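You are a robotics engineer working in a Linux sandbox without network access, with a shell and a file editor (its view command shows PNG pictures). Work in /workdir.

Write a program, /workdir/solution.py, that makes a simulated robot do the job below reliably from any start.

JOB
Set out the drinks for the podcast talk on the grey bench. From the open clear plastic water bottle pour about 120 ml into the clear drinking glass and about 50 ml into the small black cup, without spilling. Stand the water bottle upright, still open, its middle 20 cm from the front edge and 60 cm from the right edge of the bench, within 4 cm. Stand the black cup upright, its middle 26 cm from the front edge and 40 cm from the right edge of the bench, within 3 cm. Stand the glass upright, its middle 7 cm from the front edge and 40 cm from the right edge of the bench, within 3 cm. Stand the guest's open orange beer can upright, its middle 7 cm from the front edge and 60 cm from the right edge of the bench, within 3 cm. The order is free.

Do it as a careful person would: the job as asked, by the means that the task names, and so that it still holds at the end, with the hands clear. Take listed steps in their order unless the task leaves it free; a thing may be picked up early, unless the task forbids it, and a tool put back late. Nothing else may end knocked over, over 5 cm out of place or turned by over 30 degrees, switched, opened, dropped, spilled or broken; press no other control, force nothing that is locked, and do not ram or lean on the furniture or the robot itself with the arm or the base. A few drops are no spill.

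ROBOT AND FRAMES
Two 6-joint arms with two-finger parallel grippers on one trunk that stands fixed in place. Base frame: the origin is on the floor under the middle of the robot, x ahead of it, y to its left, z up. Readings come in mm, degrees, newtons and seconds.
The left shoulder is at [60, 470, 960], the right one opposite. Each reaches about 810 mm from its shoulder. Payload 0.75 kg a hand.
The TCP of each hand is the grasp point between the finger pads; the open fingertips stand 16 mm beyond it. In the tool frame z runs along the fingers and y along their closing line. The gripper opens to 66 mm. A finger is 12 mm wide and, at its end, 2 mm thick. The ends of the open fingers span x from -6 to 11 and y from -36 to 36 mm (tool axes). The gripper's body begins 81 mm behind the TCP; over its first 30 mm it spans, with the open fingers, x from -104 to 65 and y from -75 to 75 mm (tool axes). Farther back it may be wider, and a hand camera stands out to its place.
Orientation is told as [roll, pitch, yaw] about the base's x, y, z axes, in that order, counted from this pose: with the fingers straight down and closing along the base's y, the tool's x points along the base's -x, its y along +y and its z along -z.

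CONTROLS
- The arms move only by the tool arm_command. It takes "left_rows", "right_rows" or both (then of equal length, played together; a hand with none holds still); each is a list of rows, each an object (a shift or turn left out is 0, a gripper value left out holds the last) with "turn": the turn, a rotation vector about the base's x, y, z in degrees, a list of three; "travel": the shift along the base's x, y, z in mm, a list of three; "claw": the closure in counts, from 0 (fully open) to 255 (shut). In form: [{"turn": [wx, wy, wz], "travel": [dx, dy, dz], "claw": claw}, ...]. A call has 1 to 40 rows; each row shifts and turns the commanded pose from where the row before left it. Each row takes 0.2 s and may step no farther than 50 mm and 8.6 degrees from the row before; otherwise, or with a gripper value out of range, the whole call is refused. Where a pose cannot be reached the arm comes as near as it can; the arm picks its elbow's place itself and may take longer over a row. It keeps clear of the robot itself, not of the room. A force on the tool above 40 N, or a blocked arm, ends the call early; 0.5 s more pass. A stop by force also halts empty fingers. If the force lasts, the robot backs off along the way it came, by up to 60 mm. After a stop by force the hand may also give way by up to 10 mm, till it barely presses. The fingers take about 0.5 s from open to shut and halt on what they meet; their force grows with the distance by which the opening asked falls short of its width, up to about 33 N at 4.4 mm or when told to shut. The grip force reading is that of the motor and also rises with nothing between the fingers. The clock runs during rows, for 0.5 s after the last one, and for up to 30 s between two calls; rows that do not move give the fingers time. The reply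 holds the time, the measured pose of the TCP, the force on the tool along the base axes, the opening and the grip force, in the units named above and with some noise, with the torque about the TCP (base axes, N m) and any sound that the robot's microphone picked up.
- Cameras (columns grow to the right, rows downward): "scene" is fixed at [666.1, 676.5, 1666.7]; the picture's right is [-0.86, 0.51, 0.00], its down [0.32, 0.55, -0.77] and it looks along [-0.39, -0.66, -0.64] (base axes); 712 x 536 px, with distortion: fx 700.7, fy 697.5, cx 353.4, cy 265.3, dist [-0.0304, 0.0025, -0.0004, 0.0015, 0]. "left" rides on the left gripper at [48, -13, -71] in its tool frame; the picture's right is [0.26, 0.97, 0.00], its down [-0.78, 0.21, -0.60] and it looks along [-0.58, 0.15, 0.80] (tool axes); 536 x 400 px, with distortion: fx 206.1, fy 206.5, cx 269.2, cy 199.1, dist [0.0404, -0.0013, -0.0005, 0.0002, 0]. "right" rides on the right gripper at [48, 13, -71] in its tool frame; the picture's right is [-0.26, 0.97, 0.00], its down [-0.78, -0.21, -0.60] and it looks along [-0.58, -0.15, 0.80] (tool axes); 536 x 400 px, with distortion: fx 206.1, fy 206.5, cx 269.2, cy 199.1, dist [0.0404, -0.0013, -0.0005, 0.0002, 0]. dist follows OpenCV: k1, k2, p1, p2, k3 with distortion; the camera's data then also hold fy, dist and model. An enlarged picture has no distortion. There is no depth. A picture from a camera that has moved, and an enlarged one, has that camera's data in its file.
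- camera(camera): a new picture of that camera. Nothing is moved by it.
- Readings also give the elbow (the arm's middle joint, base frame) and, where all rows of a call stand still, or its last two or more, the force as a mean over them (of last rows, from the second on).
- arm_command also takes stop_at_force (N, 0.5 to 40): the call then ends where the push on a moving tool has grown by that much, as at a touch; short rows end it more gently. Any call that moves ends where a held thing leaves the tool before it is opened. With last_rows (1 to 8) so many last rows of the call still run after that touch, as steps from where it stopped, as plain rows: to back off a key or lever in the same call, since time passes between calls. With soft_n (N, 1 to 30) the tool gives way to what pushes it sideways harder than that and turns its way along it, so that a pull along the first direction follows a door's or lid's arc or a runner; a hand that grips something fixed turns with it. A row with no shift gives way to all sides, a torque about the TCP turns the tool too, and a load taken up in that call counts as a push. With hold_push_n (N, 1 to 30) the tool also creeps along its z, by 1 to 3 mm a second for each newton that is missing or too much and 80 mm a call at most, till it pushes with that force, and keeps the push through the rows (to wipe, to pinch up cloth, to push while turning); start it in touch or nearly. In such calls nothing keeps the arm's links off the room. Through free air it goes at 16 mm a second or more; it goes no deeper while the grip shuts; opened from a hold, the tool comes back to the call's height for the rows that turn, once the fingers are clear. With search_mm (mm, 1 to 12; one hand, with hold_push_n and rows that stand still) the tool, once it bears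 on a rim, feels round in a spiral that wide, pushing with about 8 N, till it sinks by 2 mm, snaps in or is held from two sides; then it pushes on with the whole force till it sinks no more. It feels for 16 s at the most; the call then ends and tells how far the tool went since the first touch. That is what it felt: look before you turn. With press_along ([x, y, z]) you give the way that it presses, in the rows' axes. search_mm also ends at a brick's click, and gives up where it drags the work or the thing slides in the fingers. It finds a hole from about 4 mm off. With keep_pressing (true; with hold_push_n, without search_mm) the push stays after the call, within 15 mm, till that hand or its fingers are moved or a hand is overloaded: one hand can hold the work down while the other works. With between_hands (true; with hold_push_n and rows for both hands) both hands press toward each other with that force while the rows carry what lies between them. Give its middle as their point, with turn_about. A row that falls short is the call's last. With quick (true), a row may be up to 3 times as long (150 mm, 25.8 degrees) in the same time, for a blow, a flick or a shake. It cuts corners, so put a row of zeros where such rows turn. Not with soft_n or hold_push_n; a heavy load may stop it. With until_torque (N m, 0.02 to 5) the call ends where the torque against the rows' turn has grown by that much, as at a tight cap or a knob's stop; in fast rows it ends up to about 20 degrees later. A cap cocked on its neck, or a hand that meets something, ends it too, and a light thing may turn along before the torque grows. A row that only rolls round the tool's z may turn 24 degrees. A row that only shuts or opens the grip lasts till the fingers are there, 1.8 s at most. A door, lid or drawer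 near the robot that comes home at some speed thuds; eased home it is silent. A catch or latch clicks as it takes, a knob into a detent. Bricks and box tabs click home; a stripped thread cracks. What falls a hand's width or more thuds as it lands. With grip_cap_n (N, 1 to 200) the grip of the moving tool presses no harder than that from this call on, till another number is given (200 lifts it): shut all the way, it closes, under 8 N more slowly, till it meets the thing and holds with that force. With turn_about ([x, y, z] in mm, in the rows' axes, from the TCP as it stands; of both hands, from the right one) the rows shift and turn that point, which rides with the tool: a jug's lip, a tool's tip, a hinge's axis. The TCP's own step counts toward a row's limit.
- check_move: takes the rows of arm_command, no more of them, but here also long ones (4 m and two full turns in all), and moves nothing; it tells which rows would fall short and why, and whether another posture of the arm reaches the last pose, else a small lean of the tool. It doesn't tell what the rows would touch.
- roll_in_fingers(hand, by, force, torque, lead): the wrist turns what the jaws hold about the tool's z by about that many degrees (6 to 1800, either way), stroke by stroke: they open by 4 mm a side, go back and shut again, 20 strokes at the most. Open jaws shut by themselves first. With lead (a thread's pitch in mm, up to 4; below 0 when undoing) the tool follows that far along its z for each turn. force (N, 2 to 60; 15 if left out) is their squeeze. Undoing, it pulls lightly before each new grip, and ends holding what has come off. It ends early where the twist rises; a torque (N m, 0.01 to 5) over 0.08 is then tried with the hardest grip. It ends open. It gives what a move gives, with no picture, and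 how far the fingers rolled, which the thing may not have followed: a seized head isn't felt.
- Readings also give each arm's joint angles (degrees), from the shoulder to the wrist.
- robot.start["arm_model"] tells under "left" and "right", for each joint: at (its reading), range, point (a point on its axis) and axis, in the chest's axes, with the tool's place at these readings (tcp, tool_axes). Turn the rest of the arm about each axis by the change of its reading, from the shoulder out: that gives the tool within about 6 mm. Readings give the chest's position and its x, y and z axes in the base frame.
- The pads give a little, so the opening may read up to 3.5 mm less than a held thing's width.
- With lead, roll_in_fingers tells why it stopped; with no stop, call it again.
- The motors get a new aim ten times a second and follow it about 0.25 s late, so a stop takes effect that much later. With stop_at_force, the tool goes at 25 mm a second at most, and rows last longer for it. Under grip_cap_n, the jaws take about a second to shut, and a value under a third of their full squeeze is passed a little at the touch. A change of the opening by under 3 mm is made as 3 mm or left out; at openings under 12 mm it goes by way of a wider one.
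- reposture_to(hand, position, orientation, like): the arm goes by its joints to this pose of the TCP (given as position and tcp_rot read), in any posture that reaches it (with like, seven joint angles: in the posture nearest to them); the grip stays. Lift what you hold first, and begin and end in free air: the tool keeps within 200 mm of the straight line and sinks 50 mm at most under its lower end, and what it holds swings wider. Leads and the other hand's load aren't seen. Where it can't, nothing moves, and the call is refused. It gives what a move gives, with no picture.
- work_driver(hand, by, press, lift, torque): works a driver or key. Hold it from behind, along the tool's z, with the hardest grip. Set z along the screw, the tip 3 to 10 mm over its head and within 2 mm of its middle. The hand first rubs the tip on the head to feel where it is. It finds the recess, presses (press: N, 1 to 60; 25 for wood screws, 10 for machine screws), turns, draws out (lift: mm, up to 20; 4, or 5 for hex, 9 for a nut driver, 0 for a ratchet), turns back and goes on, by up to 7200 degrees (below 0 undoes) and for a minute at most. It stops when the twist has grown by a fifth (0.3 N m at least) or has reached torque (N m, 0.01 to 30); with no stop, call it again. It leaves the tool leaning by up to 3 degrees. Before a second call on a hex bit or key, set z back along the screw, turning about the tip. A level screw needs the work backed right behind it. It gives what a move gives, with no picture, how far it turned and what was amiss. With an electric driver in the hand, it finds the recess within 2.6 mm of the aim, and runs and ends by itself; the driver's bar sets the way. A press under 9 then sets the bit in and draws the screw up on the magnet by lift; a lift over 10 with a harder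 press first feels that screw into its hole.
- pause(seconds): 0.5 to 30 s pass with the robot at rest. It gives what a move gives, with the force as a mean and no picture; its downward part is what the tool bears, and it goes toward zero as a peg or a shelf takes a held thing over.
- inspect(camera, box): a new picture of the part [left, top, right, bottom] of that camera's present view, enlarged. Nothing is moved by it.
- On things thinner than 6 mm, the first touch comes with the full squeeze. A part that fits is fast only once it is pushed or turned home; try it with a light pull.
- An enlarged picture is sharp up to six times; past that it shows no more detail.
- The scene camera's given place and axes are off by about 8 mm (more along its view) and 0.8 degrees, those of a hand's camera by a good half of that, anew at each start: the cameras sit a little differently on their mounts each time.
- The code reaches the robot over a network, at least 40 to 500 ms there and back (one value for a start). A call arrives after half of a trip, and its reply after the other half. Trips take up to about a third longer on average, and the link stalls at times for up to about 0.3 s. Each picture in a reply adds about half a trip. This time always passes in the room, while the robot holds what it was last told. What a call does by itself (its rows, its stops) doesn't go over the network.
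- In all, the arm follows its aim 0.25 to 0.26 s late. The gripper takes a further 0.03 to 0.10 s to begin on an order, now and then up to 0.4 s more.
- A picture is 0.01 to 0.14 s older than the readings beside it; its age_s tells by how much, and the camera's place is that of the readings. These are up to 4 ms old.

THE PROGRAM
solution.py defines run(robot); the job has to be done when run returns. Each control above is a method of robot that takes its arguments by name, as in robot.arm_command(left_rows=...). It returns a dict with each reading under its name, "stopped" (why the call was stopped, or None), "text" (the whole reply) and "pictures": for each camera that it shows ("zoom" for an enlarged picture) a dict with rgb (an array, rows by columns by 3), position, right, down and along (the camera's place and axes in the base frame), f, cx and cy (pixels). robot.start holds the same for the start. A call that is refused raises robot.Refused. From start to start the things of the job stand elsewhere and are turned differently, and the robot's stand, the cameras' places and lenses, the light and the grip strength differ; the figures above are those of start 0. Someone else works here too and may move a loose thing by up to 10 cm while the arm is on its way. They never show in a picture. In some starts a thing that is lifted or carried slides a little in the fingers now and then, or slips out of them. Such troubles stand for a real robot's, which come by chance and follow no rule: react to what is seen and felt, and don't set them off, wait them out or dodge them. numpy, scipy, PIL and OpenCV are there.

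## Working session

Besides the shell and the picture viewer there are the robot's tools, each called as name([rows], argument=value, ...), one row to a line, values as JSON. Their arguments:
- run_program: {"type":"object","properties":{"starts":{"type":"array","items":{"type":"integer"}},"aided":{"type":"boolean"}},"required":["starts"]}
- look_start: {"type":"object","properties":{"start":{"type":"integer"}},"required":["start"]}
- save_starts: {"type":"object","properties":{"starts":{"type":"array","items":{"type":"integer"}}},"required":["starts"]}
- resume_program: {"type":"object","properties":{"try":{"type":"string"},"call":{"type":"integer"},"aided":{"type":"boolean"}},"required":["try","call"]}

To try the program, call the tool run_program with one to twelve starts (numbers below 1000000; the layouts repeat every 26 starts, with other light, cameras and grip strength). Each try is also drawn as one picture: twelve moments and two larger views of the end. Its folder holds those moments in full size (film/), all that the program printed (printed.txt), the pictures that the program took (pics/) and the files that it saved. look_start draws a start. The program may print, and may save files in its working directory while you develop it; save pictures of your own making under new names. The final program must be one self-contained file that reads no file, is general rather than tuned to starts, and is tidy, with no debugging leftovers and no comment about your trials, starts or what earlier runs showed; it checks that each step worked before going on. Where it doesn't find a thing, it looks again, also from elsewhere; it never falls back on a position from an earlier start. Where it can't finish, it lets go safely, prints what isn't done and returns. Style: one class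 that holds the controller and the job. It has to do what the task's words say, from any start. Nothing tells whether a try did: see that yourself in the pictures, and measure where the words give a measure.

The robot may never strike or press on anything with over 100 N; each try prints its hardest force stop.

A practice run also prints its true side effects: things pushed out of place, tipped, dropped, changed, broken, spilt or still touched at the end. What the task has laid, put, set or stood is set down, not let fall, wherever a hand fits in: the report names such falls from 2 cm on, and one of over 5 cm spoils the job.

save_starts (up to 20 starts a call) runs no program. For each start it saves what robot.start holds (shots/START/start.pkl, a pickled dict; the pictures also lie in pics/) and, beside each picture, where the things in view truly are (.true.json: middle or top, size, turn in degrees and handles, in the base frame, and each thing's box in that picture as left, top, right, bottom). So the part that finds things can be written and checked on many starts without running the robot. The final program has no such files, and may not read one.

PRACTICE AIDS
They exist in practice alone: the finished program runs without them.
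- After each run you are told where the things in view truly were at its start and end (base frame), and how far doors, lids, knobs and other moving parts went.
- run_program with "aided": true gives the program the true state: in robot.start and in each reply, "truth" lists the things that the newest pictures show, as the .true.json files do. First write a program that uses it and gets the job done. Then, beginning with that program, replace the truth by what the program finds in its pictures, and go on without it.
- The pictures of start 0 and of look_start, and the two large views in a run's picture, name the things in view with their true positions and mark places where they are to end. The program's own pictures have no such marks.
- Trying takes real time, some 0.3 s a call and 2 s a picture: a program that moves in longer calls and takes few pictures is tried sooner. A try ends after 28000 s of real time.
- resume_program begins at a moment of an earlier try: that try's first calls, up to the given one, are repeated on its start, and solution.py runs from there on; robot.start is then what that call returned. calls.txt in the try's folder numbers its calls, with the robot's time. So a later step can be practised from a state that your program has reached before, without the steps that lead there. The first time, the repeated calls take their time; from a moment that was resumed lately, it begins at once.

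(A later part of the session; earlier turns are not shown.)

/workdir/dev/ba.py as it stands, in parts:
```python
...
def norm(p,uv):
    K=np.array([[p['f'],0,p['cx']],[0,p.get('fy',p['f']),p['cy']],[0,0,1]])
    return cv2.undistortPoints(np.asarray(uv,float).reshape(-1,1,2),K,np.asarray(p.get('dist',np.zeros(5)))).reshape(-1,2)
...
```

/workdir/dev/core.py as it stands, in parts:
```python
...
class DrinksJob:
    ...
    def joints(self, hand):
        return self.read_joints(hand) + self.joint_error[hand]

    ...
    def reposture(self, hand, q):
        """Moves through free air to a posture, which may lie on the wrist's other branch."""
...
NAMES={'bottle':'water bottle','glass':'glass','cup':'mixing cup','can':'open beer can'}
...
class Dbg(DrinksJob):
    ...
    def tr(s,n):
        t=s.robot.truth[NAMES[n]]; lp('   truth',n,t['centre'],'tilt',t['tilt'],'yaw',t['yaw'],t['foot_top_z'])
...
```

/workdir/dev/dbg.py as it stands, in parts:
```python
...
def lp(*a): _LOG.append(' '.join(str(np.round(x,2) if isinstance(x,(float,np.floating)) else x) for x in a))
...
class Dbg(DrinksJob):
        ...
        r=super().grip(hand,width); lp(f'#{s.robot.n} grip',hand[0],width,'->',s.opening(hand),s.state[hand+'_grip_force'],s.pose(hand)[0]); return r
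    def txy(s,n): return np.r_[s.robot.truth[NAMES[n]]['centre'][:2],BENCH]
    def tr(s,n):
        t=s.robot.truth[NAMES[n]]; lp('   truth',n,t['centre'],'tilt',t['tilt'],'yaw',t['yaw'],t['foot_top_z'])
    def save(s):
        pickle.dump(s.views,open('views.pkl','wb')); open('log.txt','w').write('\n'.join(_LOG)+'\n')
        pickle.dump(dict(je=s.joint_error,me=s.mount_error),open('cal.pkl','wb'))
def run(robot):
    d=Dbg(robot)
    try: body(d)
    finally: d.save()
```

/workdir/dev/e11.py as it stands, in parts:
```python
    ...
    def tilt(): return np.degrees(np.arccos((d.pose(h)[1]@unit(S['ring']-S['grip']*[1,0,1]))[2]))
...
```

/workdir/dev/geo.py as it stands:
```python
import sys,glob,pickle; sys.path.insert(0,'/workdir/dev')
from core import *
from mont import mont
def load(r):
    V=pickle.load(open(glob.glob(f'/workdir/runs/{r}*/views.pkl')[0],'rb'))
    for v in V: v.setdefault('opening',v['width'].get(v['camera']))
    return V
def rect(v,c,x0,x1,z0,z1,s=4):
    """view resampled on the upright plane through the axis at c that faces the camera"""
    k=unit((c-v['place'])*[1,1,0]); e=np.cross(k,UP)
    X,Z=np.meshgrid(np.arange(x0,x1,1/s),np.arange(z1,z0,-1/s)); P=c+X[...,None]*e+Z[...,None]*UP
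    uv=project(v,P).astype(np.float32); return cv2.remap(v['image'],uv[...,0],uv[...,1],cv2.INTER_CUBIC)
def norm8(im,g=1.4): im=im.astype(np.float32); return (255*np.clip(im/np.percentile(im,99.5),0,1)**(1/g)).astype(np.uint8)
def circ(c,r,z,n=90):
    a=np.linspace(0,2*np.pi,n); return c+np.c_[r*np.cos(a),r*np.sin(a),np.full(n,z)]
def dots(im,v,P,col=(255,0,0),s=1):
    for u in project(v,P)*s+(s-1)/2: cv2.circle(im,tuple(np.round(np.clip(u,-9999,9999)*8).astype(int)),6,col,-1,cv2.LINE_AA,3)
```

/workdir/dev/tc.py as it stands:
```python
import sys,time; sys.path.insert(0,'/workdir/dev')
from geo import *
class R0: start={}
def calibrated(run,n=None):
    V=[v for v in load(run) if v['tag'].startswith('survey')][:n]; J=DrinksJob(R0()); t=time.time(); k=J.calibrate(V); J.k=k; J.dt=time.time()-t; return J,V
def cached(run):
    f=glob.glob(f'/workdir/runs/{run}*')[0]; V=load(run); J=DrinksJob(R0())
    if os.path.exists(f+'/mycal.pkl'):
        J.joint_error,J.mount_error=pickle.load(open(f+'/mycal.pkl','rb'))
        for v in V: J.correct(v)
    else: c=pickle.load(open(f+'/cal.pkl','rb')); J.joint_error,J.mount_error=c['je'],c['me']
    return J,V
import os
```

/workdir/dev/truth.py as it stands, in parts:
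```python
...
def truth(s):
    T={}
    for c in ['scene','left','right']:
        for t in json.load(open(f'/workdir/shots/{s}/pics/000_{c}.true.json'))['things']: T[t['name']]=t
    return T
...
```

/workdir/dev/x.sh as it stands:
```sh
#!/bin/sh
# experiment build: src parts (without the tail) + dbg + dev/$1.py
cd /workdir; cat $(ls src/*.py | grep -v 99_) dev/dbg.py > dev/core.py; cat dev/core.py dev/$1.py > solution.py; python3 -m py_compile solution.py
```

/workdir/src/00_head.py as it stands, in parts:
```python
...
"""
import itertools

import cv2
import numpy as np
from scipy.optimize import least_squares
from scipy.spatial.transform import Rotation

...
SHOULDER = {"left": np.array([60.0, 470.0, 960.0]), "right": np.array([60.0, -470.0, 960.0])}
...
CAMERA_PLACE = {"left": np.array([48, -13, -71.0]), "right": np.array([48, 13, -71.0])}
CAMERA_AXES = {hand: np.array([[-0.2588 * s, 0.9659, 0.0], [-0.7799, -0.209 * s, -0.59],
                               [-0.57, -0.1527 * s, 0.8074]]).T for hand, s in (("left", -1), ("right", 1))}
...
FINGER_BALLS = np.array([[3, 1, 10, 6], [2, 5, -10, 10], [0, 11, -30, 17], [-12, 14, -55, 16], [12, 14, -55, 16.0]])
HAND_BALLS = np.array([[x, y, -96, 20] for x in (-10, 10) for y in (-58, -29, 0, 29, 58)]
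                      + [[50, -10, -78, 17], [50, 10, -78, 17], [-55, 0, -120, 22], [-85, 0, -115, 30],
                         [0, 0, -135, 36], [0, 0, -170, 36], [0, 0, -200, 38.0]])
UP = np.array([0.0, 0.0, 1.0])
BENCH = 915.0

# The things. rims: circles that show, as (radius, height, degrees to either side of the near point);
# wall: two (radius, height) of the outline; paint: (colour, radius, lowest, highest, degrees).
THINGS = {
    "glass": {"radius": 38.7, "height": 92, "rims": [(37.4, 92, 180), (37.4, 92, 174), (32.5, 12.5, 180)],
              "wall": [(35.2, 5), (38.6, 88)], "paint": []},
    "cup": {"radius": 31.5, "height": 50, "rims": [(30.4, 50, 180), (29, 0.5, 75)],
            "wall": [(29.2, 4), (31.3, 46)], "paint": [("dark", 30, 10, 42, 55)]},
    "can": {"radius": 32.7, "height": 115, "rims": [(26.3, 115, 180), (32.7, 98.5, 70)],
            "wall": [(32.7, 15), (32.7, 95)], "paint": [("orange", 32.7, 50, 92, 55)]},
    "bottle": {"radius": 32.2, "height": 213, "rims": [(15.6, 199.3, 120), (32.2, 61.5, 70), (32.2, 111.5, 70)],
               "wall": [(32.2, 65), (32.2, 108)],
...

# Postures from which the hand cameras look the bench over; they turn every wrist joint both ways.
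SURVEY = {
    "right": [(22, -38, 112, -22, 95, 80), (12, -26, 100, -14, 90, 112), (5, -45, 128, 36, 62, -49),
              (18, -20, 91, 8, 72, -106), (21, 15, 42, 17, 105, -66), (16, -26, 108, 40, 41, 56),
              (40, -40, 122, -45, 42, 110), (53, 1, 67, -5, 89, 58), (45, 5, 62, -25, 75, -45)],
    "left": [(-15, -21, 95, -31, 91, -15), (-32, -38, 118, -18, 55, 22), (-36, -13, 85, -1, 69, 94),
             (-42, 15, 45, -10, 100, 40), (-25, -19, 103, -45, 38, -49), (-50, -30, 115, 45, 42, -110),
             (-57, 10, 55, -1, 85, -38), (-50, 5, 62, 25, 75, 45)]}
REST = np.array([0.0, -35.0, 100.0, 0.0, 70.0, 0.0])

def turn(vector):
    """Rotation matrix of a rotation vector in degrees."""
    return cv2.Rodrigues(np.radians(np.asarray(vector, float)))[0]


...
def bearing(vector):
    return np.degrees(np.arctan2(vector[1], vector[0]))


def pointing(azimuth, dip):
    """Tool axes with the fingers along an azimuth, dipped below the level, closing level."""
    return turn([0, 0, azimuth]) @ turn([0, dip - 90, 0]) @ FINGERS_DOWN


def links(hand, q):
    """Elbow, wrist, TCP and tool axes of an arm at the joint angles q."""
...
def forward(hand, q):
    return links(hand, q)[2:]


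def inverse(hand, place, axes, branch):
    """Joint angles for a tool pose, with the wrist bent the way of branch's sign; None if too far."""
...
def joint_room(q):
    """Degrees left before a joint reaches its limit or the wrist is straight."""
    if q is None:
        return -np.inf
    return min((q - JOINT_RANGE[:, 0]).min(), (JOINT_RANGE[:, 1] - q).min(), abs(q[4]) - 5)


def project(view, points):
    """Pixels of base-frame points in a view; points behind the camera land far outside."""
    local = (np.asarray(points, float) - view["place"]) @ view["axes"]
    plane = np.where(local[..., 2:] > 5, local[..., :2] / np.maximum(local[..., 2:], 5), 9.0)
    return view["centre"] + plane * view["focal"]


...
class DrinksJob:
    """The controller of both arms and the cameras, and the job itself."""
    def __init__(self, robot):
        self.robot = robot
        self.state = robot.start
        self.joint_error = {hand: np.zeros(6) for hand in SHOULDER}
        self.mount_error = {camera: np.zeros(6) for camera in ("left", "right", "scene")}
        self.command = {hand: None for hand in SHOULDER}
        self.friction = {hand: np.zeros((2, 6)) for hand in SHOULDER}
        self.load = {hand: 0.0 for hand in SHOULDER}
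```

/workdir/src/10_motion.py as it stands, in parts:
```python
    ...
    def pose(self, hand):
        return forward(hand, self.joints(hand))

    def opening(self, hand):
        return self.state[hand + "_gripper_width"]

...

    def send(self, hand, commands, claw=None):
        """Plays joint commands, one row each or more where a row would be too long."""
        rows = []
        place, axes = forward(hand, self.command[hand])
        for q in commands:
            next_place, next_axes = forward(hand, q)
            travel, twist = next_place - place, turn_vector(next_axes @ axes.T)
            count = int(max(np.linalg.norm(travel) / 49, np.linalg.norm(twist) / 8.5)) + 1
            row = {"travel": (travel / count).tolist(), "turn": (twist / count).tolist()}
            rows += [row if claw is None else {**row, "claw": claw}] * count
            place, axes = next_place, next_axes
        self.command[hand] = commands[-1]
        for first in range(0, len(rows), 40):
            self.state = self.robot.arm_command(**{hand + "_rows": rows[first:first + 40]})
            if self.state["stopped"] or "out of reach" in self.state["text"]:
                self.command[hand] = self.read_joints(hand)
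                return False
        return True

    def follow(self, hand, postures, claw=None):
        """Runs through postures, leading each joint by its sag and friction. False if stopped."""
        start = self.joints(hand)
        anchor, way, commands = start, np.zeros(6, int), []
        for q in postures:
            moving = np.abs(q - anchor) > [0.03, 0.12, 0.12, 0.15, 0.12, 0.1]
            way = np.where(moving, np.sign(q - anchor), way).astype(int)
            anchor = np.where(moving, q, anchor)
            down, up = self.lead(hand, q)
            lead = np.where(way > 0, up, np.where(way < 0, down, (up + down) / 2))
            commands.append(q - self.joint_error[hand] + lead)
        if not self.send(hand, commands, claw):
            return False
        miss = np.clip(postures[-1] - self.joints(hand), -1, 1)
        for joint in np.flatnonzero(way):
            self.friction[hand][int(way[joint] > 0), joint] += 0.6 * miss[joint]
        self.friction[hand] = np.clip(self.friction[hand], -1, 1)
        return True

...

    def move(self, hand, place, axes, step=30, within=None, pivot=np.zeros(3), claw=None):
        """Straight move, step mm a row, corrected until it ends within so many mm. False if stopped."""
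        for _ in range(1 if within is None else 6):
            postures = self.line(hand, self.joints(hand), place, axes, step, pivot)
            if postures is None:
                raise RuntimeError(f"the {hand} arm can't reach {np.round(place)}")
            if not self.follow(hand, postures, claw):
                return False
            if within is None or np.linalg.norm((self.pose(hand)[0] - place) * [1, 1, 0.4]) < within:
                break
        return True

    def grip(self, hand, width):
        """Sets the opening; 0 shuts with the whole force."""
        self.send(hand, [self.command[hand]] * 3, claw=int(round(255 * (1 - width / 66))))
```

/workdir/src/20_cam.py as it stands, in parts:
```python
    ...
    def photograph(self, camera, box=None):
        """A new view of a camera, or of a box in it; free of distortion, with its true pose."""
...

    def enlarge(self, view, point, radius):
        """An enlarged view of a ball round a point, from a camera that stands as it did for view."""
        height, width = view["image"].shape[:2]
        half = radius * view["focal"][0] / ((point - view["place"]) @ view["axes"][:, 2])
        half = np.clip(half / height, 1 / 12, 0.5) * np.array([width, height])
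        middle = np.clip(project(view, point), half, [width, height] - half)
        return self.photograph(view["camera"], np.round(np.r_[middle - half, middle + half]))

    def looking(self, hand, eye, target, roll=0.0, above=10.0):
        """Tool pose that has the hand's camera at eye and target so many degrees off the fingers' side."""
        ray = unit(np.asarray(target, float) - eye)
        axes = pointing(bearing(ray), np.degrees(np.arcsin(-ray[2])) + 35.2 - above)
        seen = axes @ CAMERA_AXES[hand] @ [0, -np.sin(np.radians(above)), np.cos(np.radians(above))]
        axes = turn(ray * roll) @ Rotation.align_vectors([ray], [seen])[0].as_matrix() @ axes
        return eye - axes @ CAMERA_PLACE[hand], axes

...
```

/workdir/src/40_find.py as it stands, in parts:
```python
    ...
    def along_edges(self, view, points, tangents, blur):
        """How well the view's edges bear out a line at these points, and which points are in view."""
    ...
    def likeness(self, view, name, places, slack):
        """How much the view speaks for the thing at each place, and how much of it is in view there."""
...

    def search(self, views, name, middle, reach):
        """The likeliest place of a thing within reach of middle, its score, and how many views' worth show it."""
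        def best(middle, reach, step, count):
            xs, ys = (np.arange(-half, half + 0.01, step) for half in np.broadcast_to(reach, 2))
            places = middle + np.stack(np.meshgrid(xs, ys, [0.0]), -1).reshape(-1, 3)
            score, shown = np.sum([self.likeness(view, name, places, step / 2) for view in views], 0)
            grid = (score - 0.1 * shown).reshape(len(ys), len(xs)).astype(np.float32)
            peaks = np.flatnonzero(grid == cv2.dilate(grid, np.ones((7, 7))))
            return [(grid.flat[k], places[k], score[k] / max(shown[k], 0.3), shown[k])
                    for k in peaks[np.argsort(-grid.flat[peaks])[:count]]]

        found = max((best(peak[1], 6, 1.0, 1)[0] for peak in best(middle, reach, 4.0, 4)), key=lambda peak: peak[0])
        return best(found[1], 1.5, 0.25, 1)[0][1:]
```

```bash
cd /workdir; python3 - <<'E'
s=open('src/00_head.py').read()
s=s.replace('import itertools\n','import heapq\nimport itertools\n').replace('from scipy.optimize import least_squares\n','')
s=s.replace('''BENCH = 915.0
''','''BENCH = 915.0
# Boxes that the arms keep out of, from the bench's front right corner: the bench itself,
# the wall beside it, and the strips along its back where the appliances and tools stand.
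KEEP_OUT = np.array([[[0, -999, -999], [999, 2500, 6]], [[-999, -999, -999], [999, -10, 999]],
                     [[405, 0, 0], [999, 2500, 330]], [[270, 820, 0], [999, 2500, 85]],
                     [[305, 1060, 0], [999, 2500, 250]]], float)

# The job: each thing's distance from the front and from the right edge, and the leeway; the drinks.
GOALS = {"glass": (70, 400, 30), "cup": (260, 400, 30), "bottle": (200, 600, 40), "can": (70, 600, 30)}
DRINKS = {"glass": 120.0, "cup": 50.0}
''')
s=s.replace('''# Postures from which''','''# How the things are held. Glass and cup are pinched by the rim, since the jaws don't span them.
# offsets: the TCP from the foot (ahead, left, up); swing: the liked azimuth off the arm's plane;
# stations: the far look, the near look and the point over the thing, as (back along the fingers, up).
RIM_GRIP = {"hand": "right", "branch": 1, "dips": (60, 50, 72, 40), "swing": 0, "opening": 30, "widths": (1.5, 12),
            "stations": [(190, 20), (75, 15), (0, 32)]}
GRIPS = {
    "glass": {**RIM_GRIP, "offsets": [(0, -37.4, 84), (0, 37.4, 84)], "load": 2.0},
    "cup": {**RIM_GRIP, "offsets": [(0, -30.4, 42), (0, 30.4, 42)], "load": 0.3},
    "can": {"hand": "left", "branch": 1, "dips": (45, 35, 55), "swing": 0, "opening": 66, "widths": (58, 65.5),
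            "stations": [(190, 20), (100, 10), (0, 50)], "offsets": [(0, 0, 85)], "load": 3.0},
    "bottle": {"hand": "right", "branch": -1, "dips": (15, 8), "swing": -15, "opening": 66, "widths": (50, 64.5),
               "stations": [(190, 90), (100, 60), (0, 82)], "offsets": [(3, 0, 90)], "load": 3.0}}
LIFT = 20.0

# Postures from which''')
s=s.replace('''        self.load = {hand: 0.0 for hand in SHOULDER}
''','''        self.load = {hand: 0.0 for hand in SHOULDER}
        self.corner = None
        self.at = {}
        self.hold = None
''')
open('src/00_head.py','w').write(s)
E
cat > src/50_plan.py <<'E'

    # ---------------------------------------------------------------- planning

    @staticmethod
    def balls(hand, q, opening=66):
        """Balls that cover an arm's fingers, hand and forearm."""
        elbow, wrist, tcp, axes = links(hand, q)
        finger = FINGER_BALLS + [0, opening / 2, 0, 0]
        local = np.vstack([finger, finger * [1, -1, 1, 1], HAND_BALLS])
        return np.vstack([np.c_[tcp + local[:, :3] @ axes.T, local[:, 3]],
                          np.linspace(np.r_[wrist, 42], np.r_[elbow, 42], 6)[1:]])

    def clearance(self, balls, ignore=(), boxes=KEEP_OUT):
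        """The smallest gap between the balls and the things, the bench and what stands behind."""
        centres, radii = balls[:, :3] - self.corner, balls[:, 3]
        outside = np.maximum(boxes[:, :1] - centres, centres - boxes[:, 1:])
        gaps = [*(np.linalg.norm(np.maximum(outside, 0), axis=2) + np.minimum(outside.max(2), 0))]
        for name, place in self.at.items():
            if name not in ignore:
                aside = np.hypot(*(balls[:, :2] - place[:2]).T) - THINGS[name]["radius"]
                above = centres[:, 2] - THINGS[name]["height"]
                gaps.append(np.hypot(np.maximum(aside, 0), np.maximum(above, 0)) + np.minimum(np.maximum(aside, above), 0))
        return (np.array(gaps) - radii).min()

    @staticmethod
    def apart(balls, others):
        return (np.linalg.norm(balls[:, None, :3] - others[:, :3], axis=2) - balls[:, None, 3] - others[:, 3]).min()

    def travel(self, hand, q):
        """Takes an empty hand to a posture, by way of drawn-in ones where the direct way is tight."""
        start = self.joints(hand)
        other = "left" if hand == "right" else "right"
        others = self.balls(other, self.joints(other))
        leave, arrive = np.r_[start[0], REST[1:3], start[3:]], np.r_[q[0], REST[1:3], q[3:]]

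        def room(way):
            swept = np.vstack([self.balls(hand, a + (b - a) * share) for a, b in zip([start] + way, way)
                               for share in np.linspace(0.08, 1, 12)])
            return min(self.clearance(swept), self.apart(swept, others), 45) - 4 * len(way)

        for posture in max(([q], [leave, q], [arrive, q], [leave, arrive, q]), key=room):
            self.reposture(hand, posture)

    @staticmethod
    def holding(hold, foot, azimuth, tilt=0.0):
        """Tool pose for a held thing with its foot at a place, tipped to the hand's left by tilt."""
        frame = turn([0, 0, azimuth]) @ turn([-tilt, 0, 0])
        return foot + frame @ hold["offset"], frame @ hold["axes"]

    def carrying(self, hold, foot, azimuth, tilt=0.0, ignore=()):
        """The posture for a held thing's pose, and the clearance of the arm and the thing there."""
        name, hand = hold["name"], hold["hand"]
        q = inverse(hand, *self.holding(hold, foot, azimuth, tilt), hold["branch"])
        if joint_room(q) < 4:
            return None, -np.inf
        axis = turn([0, 0, azimuth]) @ turn([-tilt, 0, 0]) @ UP
        body = np.c_[foot + np.linspace(0, THINGS[name]["height"] - 20, 7)[:, None] * axis, np.full(7, THINGS[name]["radius"])]
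        return q, min(self.clearance(self.balls(hand, q, hold["widths"][1]), [name]),
                      self.clearance(body, [name, *ignore], KEEP_OUT[1:]))

    def stations(self, hold, foot, azimuth):
        """Tool places on the way in to a thing, the last one being the grasp, and the tool's axes."""
        place, axes = self.holding(hold, foot, azimuth)
        return [place - axes[:, 2] * back + UP * up for back, up in hold["stations"]] + [place], axes

    def merit(self, hold, foot, azimuth):
        """The clearance of the open hand's way in to a thing, and its joints' room."""
        hand = hold["hand"]
        places, axes = self.stations(hold, foot, azimuth)
        way = [a + (b - a) * share for a, b in zip(places, places[1:]) for share in (0, 0.33, 0.67)] + places[-1:]
        postures = [inverse(hand, place, axes, hold["branch"]) for place in way]
        room = min(min(joint_room(q), np.inf if q is None else q[2] - 24) for q in postures)
        if room < 3 or np.abs(np.diff(postures, axis=0)).max() > 45:
            return -np.inf, room
        swept = np.vstack([self.balls(hand, q, hold["opening"]) for q in postures])
        return min(self.clearance(swept, [hold["name"]]), self.carrying(hold, foot, azimuth)[1]), room

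    def azimuths(self, hold, foot, least):
        """(score, azimuth) of the ways to stand the hand at a thing with at least that clearance, best first."""
        found = []
        for swing in range(-50, 51, 10):
            azimuth = bearing(foot - SHOULDER[hold["hand"]]) + hold["swing"] + swing
            clearance, room = self.merit(hold, foot, azimuth)
            if clearance >= least:
                found.append((min(clearance, 25) + 0.6 * min(room, 12) - 0.08 * abs(swing), azimuth))
        return sorted(found, reverse=True)

    def route(self, hold, start, start_azimuth, end, end_azimuth):
        """Postures that carry a thing low over the bench and round the others; None if there's no way."""
        shoulder, cell = SHOULDER[hold["hand"]], 20.0
        swings = start_azimuth - bearing(start - shoulder), end_azimuth - bearing(end - shoulder)

        def posture(foot):
            weights = np.linalg.norm([foot - end, foot - start], axis=1) + 1e-6
            return self.carrying(hold, foot + UP * LIFT, bearing(foot - shoulder) + np.average(swings, weights=weights))

        least = min(14, posture(start)[1] - 1, posture(end)[1] - 1)
        if least < 0:
            return None
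        lowest = np.minimum(self.corner + [45, 60, 0], start)
        queue, seen = [(0.0, 0.0, [(0, 0)])], {(0, 0): 0.0}
        while queue:
            _, cost, path = heapq.heappop(queue)
            if np.linalg.norm(start[:2] + cell * np.array(path[-1]) - end[:2]) < 1.5 * cell:
                feet = np.vstack([start + cell * np.c_[path, np.zeros(len(path))], end])
                feet[1:-1] = (feet[:-2] + 2 * feet[1:-1] + feet[2:]) / 4
                postures = [posture(foot)[0] for foot in feet]
                sound = all(q is not None for q in postures) and np.abs(np.diff(postures, axis=0)).max() < 35
                return postures if sound else None
            for step in itertools.product((-1, 0, 1), repeat=2):
                near = (path[-1][0] + step[0], path[-1][1] + step[1])
                foot = start + cell * np.array([*near, 0])
                if near in seen or (foot < lowest).any():
                    continue
                q, seen[near] = posture(foot)
                if seen[near] >= least:
                    price = cost + cell * np.hypot(*step) * (1 + max(40 - seen[near], 0) / 8 + max(14 - joint_room(q), 0) / 3)
                    heapq.heappush(queue, (price + np.linalg.norm(foot - end), price, path + [near]))
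        return None

    def plan(self, name, goal):
        """A hold, and azimuths at both ends, with which a thing can be taken to goal; None if none."""
        grip, options = GRIPS[name], []
        for (rank, dip), offset in itertools.product(enumerate(grip["dips"]), grip["offsets"]):
            hold = {**grip, "name": name, "offset": np.array(offset, float), "axes": pointing(0, dip)}
            ends = self.azimuths(hold, goal, 12)[:2]
            starts = self.azimuths(hold, self.at[name], 4)[:2] if ends else []
            options += [(one[0] + two[0] - 3 * rank, hold, one[1], two[1]) for one in starts for two in ends]
        for _, hold, first, last in sorted(options, key=lambda option: -option[0])[:6]:
            if self.route(hold, self.at[name], first, goal, last) is not None:
                return hold, first, last
        return None

    def plan_with(self, name, goal, changes):
        """The plan that there would be with some things elsewhere, or gone where their place is None."""
        actual = self.at
        self.at = {key: place for key, place in {**actual, **changes}.items() if place is not None}
        plan = self.plan(name, goal)
        self.at = actual
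        return plan

    def goal(self, name):
        return self.corner + [*GOALS[name][:2], 0]

    def next_move(self, names):
        """The thing to move next, and where to, so that one of names gets to its goal."""
        for name in names:
            if self.plan(name, self.goal(name)):
                return name, self.goal(name)
        spots = [self.corner + [x, y, 0] for x in range(60, 331, 45) for y in range(400, 781, 45)]
        for other in sorted(THINGS, key=lambda other: other not in names):
            for name in names:
                if other == name or not self.plan_with(name, self.goal(name), {other: None}):
                    continue
                taken = [self.goal(name)] + [place for key, place in self.at.items() if key != other]
                free = [spot for spot in [self.goal(other)] + sorted(spots, key=lambda spot: np.linalg.norm(spot - self.at[other]))
                        if min(np.linalg.norm(spot - place) for place in taken) > 105]
                for spot in free:
                    if self.plan_with(name, self.goal(name), {other: spot}) and self.plan(other, spot):
                        return other, spot
        raise RuntimeError(f"there is no clear way to move the {' or the '.join(names)}")
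E
sh dev/x.sh e12
cat > dev/tp.py <<'E'
import sys,time; sys.path.insert(0,'/workdir/dev')
from tc import *
import truth as tr
def world(s):
    T=tr.truth(s); o=tr.offset(T); J=DrinksJob(R0()); J.corner=np.array([290+o[0],-600+o[1],BENCH])
    J.at={n:np.r_[T[NAMES[n]]['centre'][:2],BENCH] for n in THINGS if NAMES[n] in T}; return J
if __name__=='__main__':
 for s in range(26):
    J=world(s)
    if len(J.at)<4 or np.isnan(J.corner[0]): print(s,'incomplete',list(J.at),J.corner); continue
    out=f'{s} {J.corner[:2]} '; t=time.time()
    out+='surv %d '%min(J.clearance(J.balls(h,a+(b-a)*k)) for h in SURVEY for P in [[np.array([0,-19,91,0,109,0.])]+[np.array(q,float) for q in SURVEY[h]]+[REST]] for a,b in zip(P,P[1:]) for k in np.linspace(0,1,10))
    try:
      for names in(['cup','glass'],['bottle'],['can']):
        while (todo:=[n for n in names if np.linalg.norm(J.at[n]-J.goal(n))>5]):
            n,g=J.next_move(todo); h,a,b=J.plan(n,g); r=J.route(h,J.at[n],a,g,b); S=SHOULDER[h['hand']]
            out+='| %s%s d%d s%+d %d/%d c%d/%d n%d '%(n[:3],'' if np.linalg.norm(g-J.goal(n))<1 else str((g-J.corner)[:2]),round(np.degrees(np.arcsin(-h['axes'][2,2]))),np.sign(h['offset'][1]),round(a-bearing(J.at[n]-S)),round(b-bearing(g-S)),J.merit(h,J.at[n],a)[0],J.merit(h,g,b)[0],len(r)); J.at[n]=g
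    except RuntimeError as e: out+='FAIL '+str(e)
    print(out,'%.0fs'%(time.time()-t))
E
python3 dev/tp.py
```

```text
0 [ 290. -600.] surv 3 | cup d60 s-1 0/0 c19/19 n16 | gla d60 s-1 0/0 c31/60 n8 | bot d15 s+0 -15/-15 c38/38 n5 | can d45 s+0 0/0 c63/61 n15  3s
1 [ 290. -700.] surv 103 | gla d60 s-1 0/0 c30/61 n13 | cup d60 s+1 0/0 c19/19 n15 | bot d15 s+0 -15/-15 c38/38 n4 | can d45 s+0 0/0 c63/59 n14  4s
2 [ 240. -700.] surv 89 | gla d60 s-1 0/0 c61/42 n11 | cup d60 s+1 0/0 c19/19 n14 | bot d15 s+0 -15/-15 c38/35 n4 | can d45 s+0 0/0 c49/55 n8  3s
3 [ 290. -700.] surv 103 | cup d60 s+1 0/0 c19/19 n5 | gla d60 s-1 0/0 c21/61 n14 | bot d15 s+0 -15/-15 c38/38 n6 | can d45 s+0 0/0 c63/59 n7  2s
4 [ 290. -600.] surv 3 | gla[330. 490.] d50 s-1 0/0 c62/32 n4 | cup d60 s-1 0/0 c19/19 n8 | gla d50 s-1 0/0 c32/35 n14 | bot d8 s+0 -15/-15 c11/28 n8 | can d45 s+0 0/0 c63/61 n14  4s
5 [ 290. -600.] surv 3 | gla[330. 490.] d50 s-1 0/0 c56/32 n5 | cup d60 s-1 0/0 c19/19 n7 | gla d50 s-1 0/0 c32/35 n22 | bot d15 s+0 -25/-15 c38/38 n3 | can d45 s+0 0/0 c63/61 n13  4s
6 [ 240. -650.] surv 53 | gla d60 s-1 0/0 c33/37 n18 | cup d60 s-1 30/0 c19/19 n5 | bot d15 s+0 -15/-15 c38/38 n8 | can d45 s+0 0/0 c63/57 n11  3s
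7 [ 340. -650.] surv 53 | gla[195. 490.] d60 s-1 0/0 c61/55 n5 | cup d60 s-1 0/0 c19/19 n9 | gla d60 s-1 0/0 c29/61 n7 | bot d15 s+0 -15/-15 c33/38 n6 | can d45 s+0 0/0 c63/61 n15  4s
8 [ 290. -600.] surv 3 | cup d60 s-1 0/20 c19/19 n21 | gla d60 s-1 0/0 c41/60 n5 | bot d15 s+0 -15/-15 c30/38 n7 | can d45 s+0 0/0 c63/61 n10  2s
9 incomplete ['glass', 'cup', 'can', 'bottle'] [ nan  nan 915.]
10 [ 290. -600.] surv 3 | gla[330. 490.] d50 s-1 0/0 c55/32 n3 | cup d60 s-1 0/0 c19/19 n8 | gla d50 s-1 0/0 c32/35 n14 | bot d15 s+0 -15/-15 c38/38 n4 | can d45 s+0 0/0 c63/61 n6  4s
11 [ 240. -650.] surv 53 | cup d60 s-1 0/0 c19/19 n12 | gla d60 s-1 0/0 c29/61 n7 | bot d15 s+0 -15/-15 c38/38 n2 | can d45 s+0 0/0 c56/57 n16  2s
12 [ 290. -700.] surv 103 | gla d60 s+1 0/0 c39/38 n16 | cup d60 s-1 40/0 c19/19 n5 | bot d15 s+0 -15/-15 c38/38 n3 | can d45 s+0 0/0 c63/59 n9  3s
13 [ 240. -650.] surv 53 | cup d60 s-1 -10/0 c19/19 n19 | gla d60 s-1 0/0 c56/61 n6 | bot d15 s+0 -15/-15 c38/38 n5 | can d45 s+0 0/0 c63/57 n16  3s
14 [ 240. -650.] surv 53 | cup d60 s-1 0/0 c19/19 n12 | gla d60 s-1 0/0 c28/61 n13 | bot d15 s+0 -15/-15 c38/38 n5 | can d45 s+0 0/0 c63/57 n8  4s
15 [ 290. -750.] surv 89 | gla[150. 580.] d60 s-1 0/-10 c61/25 n11 | cup d60 s-1 0/0 c19/19 n9 | gla d60 s+1 0/0 c53/61 n10 | bot d15 s+0 -15/-15 c37/38 n5 | can d45 s+0 0/0 c55/57 n13  5s
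16 [ 240. -650.] surv 53 | gla d60 s-1 0/0 c61/41 n7 | cup d50 s+1 -30/0 c20/20 n13 | bot d15 s+0 -15/-15 c32/38 n3 | can d45 s+0 0/0 c63/57 n12  3s
17 [ 290. -650.] surv 53 | cup d60 s-1 0/0 c19/16 n11 | gla d60 s-1 0/0 c16/61 n11 | bot d15 s+0 -15/-15 c38/38 n3 | can d45 s+0 0/0 c63/60 n11  2s
18 [ 240. -650.] surv 53 | cup d60 s-1 0/0 c19/19 n9 | gla d60 s-1 -30/0 c27/61 n14 | bot d15 s+0 -15/-15 c38/38 n7 | can d45 s+0 0/0 c63/57 n16  2s
19 [ 340. -650.] surv 53 | gla[195. 490.] d60 s-1 0/0 c61/60 n4 | cup d60 s-1 0/0 c19/19 n11 | gla d60 s-1 0/0 c29/61 n7 | bot d15 s+0 -15/-15 c31/38 n7 | can d45 s+0 0/0 c63/61 n10  4s
20 [ 240. -650.] surv 53 | gla[330. 490.] d60 s+1 0/0 c61/29 n5 | cup d60 s-1 0/0 c19/19 n11 | gla d60 s+1 0/0 c29/38 n14 | bot d15 s+0 -15/-15 c38/38 n3 | can d45 s+0 0/0 c63/57 n9  4s
21 [ 240. -650.] surv 53 | cup d60 s-1 0/0 c19/19 n11 | gla d60 s-1 0/0 c31/61 n11 | bot d15 s+0 -15/-15 c38/38 n3 | can d45 s+0 0/0 c63/57 n16  2s
22 [ 240. -700.] surv 103 | gla d60 s-1 0/0 c61/61 n9 | cup d60 s-1 0/0 c19/19 n15 | bot d15 s+0 -15/-15 c38/38 n6 | can d45 s+0 0/0 c63/55 n7  3s
23 [ 290. -600.] surv 3 | cup d60 s-1 0/0 c19/19 n10 | gla d60 s-1 0/0 c40/60 n9 | bot d15 s+0 -15/-15 c38/38 n4 | can d45 s+0 0/0 c63/61 n14  2s
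24 [ 290. -600.] surv 3 | gla d60 s-1 0/0 c61/12 n10 | cup d60 s+1 -40/0 c12/19 n12 | bot d15 s+0 -15/-15 c38/38 n5 | can d45 s+0 0/0 c63/61 n6  3s
25 [ 290. -600.] surv 3 | gla d60 s-1 0/0 c61/60 n10 | cup d60 s+1 0/0 c19/19 n15 | bot d15 s+0 -15/-15 c31/38 n6 | can d45 s+0 0/0 c63/61 n8  2s
```

```bash
cd /workdir; cat > dev/t.py <<'E'
import sys; sys.path.insert(0,'/workdir/dev')
from tp import *
J=world(0)
for h in SURVEY:
    P=[np.array([0,-19,91,0,109,0.])]+[np.array(q,float) for q in SURVEY[h]]+[REST]
    for a,b in zip(P,P[1:]):
        B=np.vstack([J.balls(h,a+(b-a)*k) for k in np.linspace(0,1,10)]); B0=J.balls(h,b); p,R=forward(h,b); ray=R@CAMERA_AXES[h]@[0,-.35,.94]; e=p+R@CAMERA_PLACE[h]
        print(h[0],b,'tcp',p.round(),'ymin %d %d'%((B[:,1]-B[:,3]).min(),(B0[:,1]-B0[:,3]).min()),'low %d'%(B[:,2]-B[:,3]).min(),'xmax %d'%(B[:,0]+B[:,3]).max(),'sees',(e+ray*(BENCH-e[2])/ray[2])[:2].round())
E
python3 dev/t.py
```

```text
r [ 22. -38. 112. -22.  95.  80.] tcp [ 259. -470. 1134.] ymin -563 -563 low 1112 xmax 417 sees [ 343. -581.]
r [ 12. -26. 100. -14.  90. 112.] tcp [ 328. -462. 1152.] ymin -563 -553 low 1112 xmax 376 sees [ 389. -546.]
r [  5. -45. 128.  36.  62. -49.] tcp [ 288. -346. 1121.] ymin -553 -526 low 1091 xmax 376 sees [551. -89.]
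r [  18.  -20.   91.    8.   72. -106.] tcp [ 391. -335. 1202.] ymin -534 -526 low 1105 xmax 426 sees [ 562. -148.]
r [ 21.  15.  42.  17. 105. -66.] tcp [ 454. -258. 1215.] ymin -526 -463 low 1167 xmax 516 sees [525. -63.]
r [ 16. -26. 108.  40.  41.  56.] tcp [ 404. -284. 1219.] ymin -533 -533 low 1174 xmax 516 sees [900.  -1.]
r [ 40. -40. 122. -45.  42. 110.] tcp [ 358. -343. 1197.] ymin -606 -606 low 1135 xmax 428 sees [1250. -418.]
r [53.  1. 67. -5. 89. 58.] tcp [ 327. -144. 1188.] ymin -606 -460 low 1155 xmax 403 sees [474. -86.]
r [ 45.   5.  62. -25.  75. -45.] tcp [ 455. -190. 1230.] ymin -460 -451 low 1162 xmax 492 sees [820. -26.]
r [  0. -35. 100.   0.  70.   0.] tcp [ 350. -470. 1226.] ymin -548 -548 low 1193 xmax 494 sees [ 837. -503.]
l [-15. -21.  95. -31.  91. -15.] tcp [ 304.  298. 1179.] ymin 258 258 low 1133 xmax 420 sees [388. 133.]
l [-32. -38. 118. -18.  55.  22.] tcp [ 286.  269. 1152.] ymin 237 237 low 1133 xmax 409 sees [561. -33.]
l [-36. -13.  85.  -1.  69.  94.] tcp [ 383.  231. 1203.] ymin 179 179 low 1136 xmax 415 sees [539.  15.]
l [-42.  15.  45. -10. 100.  40.] tcp [ 380.  136. 1199.] ymin 66 66 low 1168 xmax 445 sees [445. -37.]
l [-25. -19. 103. -45.  38. -49.] tcp [ 406.  213. 1224.] ymin 66 190 low 1177 xmax 462 sees [ 919. -202.]
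l [ -50.  -30.  115.   45.   42. -110.] tcp [ 362.  258. 1195.] ymin 188 220 low 1132 xmax 435 sees [1141.  193.]
l [-57.  10.  55.  -1.  85. -38.] tcp [ 320.   63. 1199.] ymin 20 20 low 1155 xmax 400 sees [477. -88.]
l [-50.   5.  62.  25.  75.  45.] tcp [ 429.  157. 1230.] ymin 20 63 low 1172 xmax 467 sees [779. -38.]
l [  0. -35. 100.   0.  70.   0.] tcp [ 350.  470. 1226.] ymin 63 392 low 1193 xmax 477 sees [837. 503.]
```

```bash
cd /workdir; python3 - <<'E'
s=open('src/00_head.py').read()
s=s.replace('(40, -40, 122, -45, 42, 110)','(30, -22, 105, -42, 50, 110)').replace('REST = np.array([0.0, -35.0, 100.0, 0.0, 70.0, 0.0])','REST = np.array([0.0, -22.0, 85.0, 0.0, 85.0, 0.0])')
s=s.replace('''"height": 92, "rims"''','''"height": 92, "sure": 0.3, "rims"''').replace('''"height": 50, "rims"''','''"height": 50, "sure": 0.55, "rims"''').replace('''"height": 115, "rims"''','''"height": 115, "sure": 0.35, "rims"''').replace('''"height": 213, "rims"''','''"height": 213, "sure": 0.25, "rims"''')
open('src/00_head.py','w').write(s)
s=open('src/20_cam.py').read()
a=s.index('    def enlarge'); b=s.index('    def looking')
s=s[:a]+'''    def enlarge(self, camera, point, radius):
        """An enlarged view of a ball round a point."""
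        picture = self.robot.start["pictures"][camera]
        size = np.array(picture["rgb"].shape[1::-1])
        view = {"focal": picture["f"], "centre": np.array([picture["cx"], picture["cy"]])}
        if camera == "scene":
            view.update(place=picture["position"], axes=np.stack([picture[k] for k in ("right", "down", "along")], 1))
        else:
            tcp, tool = self.pose(camera)
            view.update(place=tcp + tool @ (CAMERA_PLACE[camera] + self.mount_error[camera][:3]),
                        axes=tool @ CAMERA_AXES[camera])
        ray = (point - view["place"]) @ view["axes"]
        half = size * np.clip(radius * view["focal"] * np.linalg.norm(ray) / ray[2] ** 2 / size[1], 1 / 12, 0.5)
        middle = np.clip(project(view, point), half, size - half)
        return self.photograph(camera, np.round(np.r_[middle - half, middle + half]))

'''+s[b:]
open('src/20_cam.py','w').write(s)
s=open('src/40_find.py').read()
a=s.index('    def search')
s=s[:a]+'''    def search(self, views, name, middle, reach, slack=1.5):
        """The likeliest free place of a thing within reach of middle, and its score per view that shows it."""
        def best(middle, reach, step, count):
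            xs, ys = (np.arange(-half, half + 0.01, step) for half in np.broadcast_to(reach, 2))
            places = middle + np.stack(np.meshgrid(xs, ys, [0.0]), -1).reshape(-1, 3)
            score, shown = np.sum([self.likeness(view, name, places, max(step / 2, slack)) for view in views], 0)
            grid = score - 0.5 * THINGS[name]["sure"] * shown
            for other, place in self.at.items():
                grid[(other != name) & (np.linalg.norm(places - place, axis=1) < 55)] = -9
            grid = grid.reshape(len(ys), len(xs)).astype(np.float32)
            peaks = np.flatnonzero(grid == cv2.dilate(grid, np.ones((7, 7))))
            return [(grid.flat[k], places[k], score[k] / max(shown[k], 0.6))
                    for k in peaks[np.argsort(-grid.flat[peaks])[:count]]]

        found = max((best(peak[1], 5, 1.0, 1)[0] for peak in best(middle, reach, 4.0, 4)), key=lambda peak: peak[0])
        return best(found[1], 1.0, 0.2, 1)[0][1:]

    def find_bench(self, views):
        """The bench's front right corner, from the straight edges at the height of its top; None if unclear."""
        def support(xs, ys, way):
            points = np.stack(np.broadcast_arrays(xs, ys, BENCH), -1)
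            return sum(self.along_edges(view, points, way, 1.0)[0].mean(1) for view in views)

        xs, ys = np.arange(150.0, 450.0), np.arange(-950.0, -450.0)
        front = support(xs[:, None], np.linspace(-500, 300, 80), [0, 1, 0])
        along = xs[front.argmax()] + np.r_[np.linspace(5, 70, 40), np.linspace(80, 400, 25)]
        right = support(along, ys[:, None], [1, 0, 0])
        if min(front.max(), right.max()) < 1.5:
            return None
        return np.array([xs[front.argmax()], ys[right.argmax()], BENCH])

    def survey(self):
        """Looks the bench over, calibrates arms and cameras by those views, and finds the bench and the things."""
        views = []
        for shift in ([0] * 6, [6, 3, -3, 8, -6, -30], [-6, 3, -3, -8, 6, 30]):
            for hand, postures in SURVEY.items():
                for posture in postures:
                    self.reposture(hand, np.add(posture, shift, dtype=float))
                    views.append(self.photograph(hand))
                self.reposture(hand, REST)
            views.append(self.photograph("scene"))
            views = views[-27:]
            self.at = {}
            self.corner = self.find_bench(views) if self.calibrate(views) > 150 else None
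            if self.corner is None:
                continue
            for name in ("can", "cup", "bottle", "glass"):
                place, score = self.search(views, name, self.corner + [210, 650, 0], (200, 400))
                if score > THINGS[name]["sure"]:
                    self.at[name] = place
            if len(self.at) == len(THINGS):
                return
        missing = ["bench"] if self.corner is None else [name for name in THINGS if name not in self.at]
        raise RuntimeError(f"the {' and the '.join(missing)} can't be found")

    def look_out(self, hand, aside=0.0):
        """Holds a hand high and drawn in, its camera towards the things."""
        waist = bearing(self.corner + [170, 540, 0] - SHOULDER[hand]) + aside
        self.travel(hand, np.r_[waist, REST[1:]])

    def refresh(self):
        """Looks with all cameras where the things stand now; returns the names of those that weren't seen."""
        middle = self.corner + [190, 580, 60]
        views = [self.enlarge(camera, middle, 330) for camera in ("left", "right", "scene")]
        unseen = []
        for name, last in list(self.at.items()):
            place, score = self.search(views, name, last, 8)
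            if score < 1.6 * THINGS[name]["sure"]:
                elsewhere, better = self.search(views, name, last, 130)
                if better > score + 0.1:
                    place, score = elsewhere, better
            if score > THINGS[name]["sure"]:
                self.at[name] = place
            else:
                unseen.append(name)
        return unseen

    def look_round(self):
        """Finds all things anew, from several sides if need be."""
        unseen = set(self.at)
        for aside in (0, -20, 20):
            for hand in SHOULDER:
                self.look_out(hand, aside)
            unseen &= set(self.refresh())
            if not unseen:
                return
        self.survey()
'''
open('src/40_find.py','w').write(s)
E
cat > src/60_carry.py <<'E'

    # ---------------------------------------------------------------- carrying

    def holds(self):
        """Whether the jaws still stand as they do on the held thing."""
        narrowest, widest = self.hold["widths"]
        return narrowest < self.opening(self.hold["hand"]) < widest

    def foot(self):
        """Where the held thing's foot is over the bench, and the hand's azimuth."""
        place, axes = self.pose(self.hold["hand"])
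        frame = axes @ self.hold["axes"].T
        return np.r_[(place - frame @ self.hold["offset"])[:2], BENCH], bearing(frame[:, 0])

    def pick(self, hold, azimuth):
        """Looks, grips a thing and lifts it a little. False, with the hand clear again, if that failed."""
        name, hand, expected = hold["name"], hold["hand"], dict(self.at)
        places, axes = self.stations(hold, self.at[name], azimuth)
        self.look_out("left" if hand == "right" else "right")
        self.travel(hand, inverse(hand, places[0], axes, hold["branch"]))
        unseen = self.refresh()
        if name in unseen or any(np.linalg.norm(self.at[key] - expected[key]) > 15 for key in expected):
            return False

        self.move(hand, places[1], axes, step=25, within=4)
        height = THINGS[name]["height"]
        view = self.enlarge(hand, self.at[name] + UP * 0.62 * height, 0.3 * height + 48)
        place, score = self.search([view], name, self.at[name], 24, slack=0.4)
        if score < 0.7 * THINGS[name]["sure"] or np.linalg.norm(place - self.at[name]) > 15:
            self.move(hand, places[0], axes)
            return False

        self.at[name] = place
        places, axes = self.stations(hold, place, azimuth)
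        arrived = (self.move(hand, places[2], axes, step=15, within=1.0, width=hold["opening"])
                   and self.move(hand, places[3], axes, step=5))
        self.hold = {**hold, "offset": np.r_[hold["offset"][:2], self.pose(hand)[0][2] - BENCH]}
        del self.at[name]
        if arrived:
            self.grip(hand, 0)
        if arrived and self.holds():
            self.load[hand] = hold["load"]
            if self.move(hand, *self.holding(self.hold, place + UP * LIFT, azimuth), step=5) and self.holds():
                return True
        self.put_down()
        return False

    def transport(self, end, azimuth):
        """Carries the held thing low to over a place. False if there's no way or it didn't get there."""
        hand = self.hold["hand"]
        postures = self.route(self.hold, *self.foot(), end, azimuth)
        return (postures is not None and self.follow(hand, postures) and self.holds()
                and self.move(hand, *self.holding(self.hold, end + UP * LIFT, azimuth), step=8, within=3) and self.holds())

    def put_down(self):
        """Sets down what is held where it is, opens, and draws the hand back the way it came in."""
        hold, hand = self.hold, self.hold["hand"]
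        foot, azimuth = self.foot()
        if self.holds():
            self.move(hand, *self.holding(hold, foot - UP * 4, azimuth), step=3)
        self.load[hand] = 0.0
        self.grip(hand, hold["opening"])
        self.hold, self.at[hold["name"]] = None, foot
        here, axes = self.pose(hand)
        far, near, over = (here - axes[:, 2] * back + UP * up for back, up in hold["stations"])
        self.move(hand, over, axes, step=6)
        self.move(hand, near, axes, step=15)
        self.move(hand, far, axes, step=25, width=66)

    def carry(self, name, goal):
        """One attempt at taking a thing to a place; the things are looked for afterwards."""
        hold, first, last = self.plan(name, goal)
        if self.pick(hold, first):
            self.transport(goal, last)
            self.put_down()
        self.look_round()

    def misplaced(self, names):
        return [name for name in names if np.linalg.norm(self.at[name] - self.goal(name)) > 0.55 * GOALS[name][2]]

    def arrange(self, names):
        """Stands things on their goals, moving aside what is in the way."""
        for _ in range(10):
            if not self.misplaced(names):
                return
            self.carry(*self.next_move(self.misplaced(names)))
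        raise RuntimeError(f"the {' and the '.join(self.misplaced(names))} can't be placed")
E
python3 - <<'E'
s=open('/workdir/src/10_motion.py').read()
s=s.replace('def send(self, hand, commands, claw=None):','def send(self, hand, commands, width=None):')
s=s.replace('rows += [row if claw is None else {**row, "claw": claw}] * count','rows += [row if width is None else {**row, "claw": round(255 * (1 - width / 66))}] * count')
s=s.replace('def follow(self, hand, postures, claw=None):','def follow(self, hand, postures, width=None):').replace('self.send(hand, commands, claw)','self.send(hand, commands, width)')
s=s.replace('pivot=np.zeros(3), claw=None):','pivot=np.zeros(3), width=None):').replace('self.follow(hand, postures, claw)','self.follow(hand, postures, width)')
s=s.replace('claw=int(round(255 * (1 - width / 66))))','width)')
open('/workdir/src/10_motion.py','w').write(s)
s=open('/workdir/dev/dbg.py').read()
s=s.replace('''    def txy(s,n)''','''    def search(s,views,name,middle,reach,*a,**k):
        p,sc=super().search(views,name,middle,reach,*a,**k); t=s.robot.truth.get(NAMES[name])
        lp(f'   search {name} v{len(s.views)-1} n{len(views)} r{np.max(reach)}',p[:2],'%.2f'%sc,'err',(p[:2]-t['centre'][:2]) if t else None); return p,sc
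    def find_bench(s,views):
        c=super().find_bench(views); t=s.robot.truth.get('face towel'); lp('bench',c,np.array(t['centre'][:2])-[231,174] if t else None); return c
    def calibrate(s,views):
        k=super().calibrate(views); lp('calib',k,s.joint_error,s.mount_error); return k
    def pick(s,hold,az):
        s.tag='pick '+hold['name']; lp('PICK',hold['name'],hold['offset'],'dip',np.degrees(np.arcsin(-hold['axes'][2,2])),'az',az); r=super().pick(hold,az); lp('PICKED',r); s.tr(hold['name']); s.tag='after '+hold['name']; return r
    def transport(s,end,az):
        r=super().transport(end,az); lp('TRANSPORTED',r,end); s.tr(s.hold['name']); return r
    def put_down(s):
        n=s.hold['name']; super().put_down(); lp('PUT',n,s.at[n]); s.tr(n)
    def reposture(s,hand,q):
        super().reposture(hand,q); lp(f'#{s.robot.n} t{s.robot.t} repost',hand[0],q.round(0),'miss',s.joints(hand)-q)
    def txy(s,n)''')
s=s.replace("t=s.robot.truth[NAMES[n]]; lp('   truth'","t=s.robot.truth.get(NAMES[n])\n        if t: lp('   truth'")
s=s.replace("pickle.dump(s.views,","pickle.dump([{k:x for k,x in v.items() if isinstance(k,str) and k!='colours'} for v in s.views],")
s=s.replace("    try: body(d)\n","    try: body(d)\n    except Exception:\n        import traceback; lp(traceback.format_exc()); print(traceback.format_exc()[-600:])\n")
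open('/workdir/dev/dbg.py','w').write(s)
E
cat > dev/e14.py <<'E'
def body(d):
    d.tag='survey'; d.survey(); d.tag='look'; d.look_round()
    d.arrange(['cup','glass']); d.arrange(['bottle']); d.arrange(['can'])
    print({n:(d.at[n]-d.goal(n))[:2].round() for n in d.at})
E
sh dev/x.sh e14
```

```text
(no output)
```

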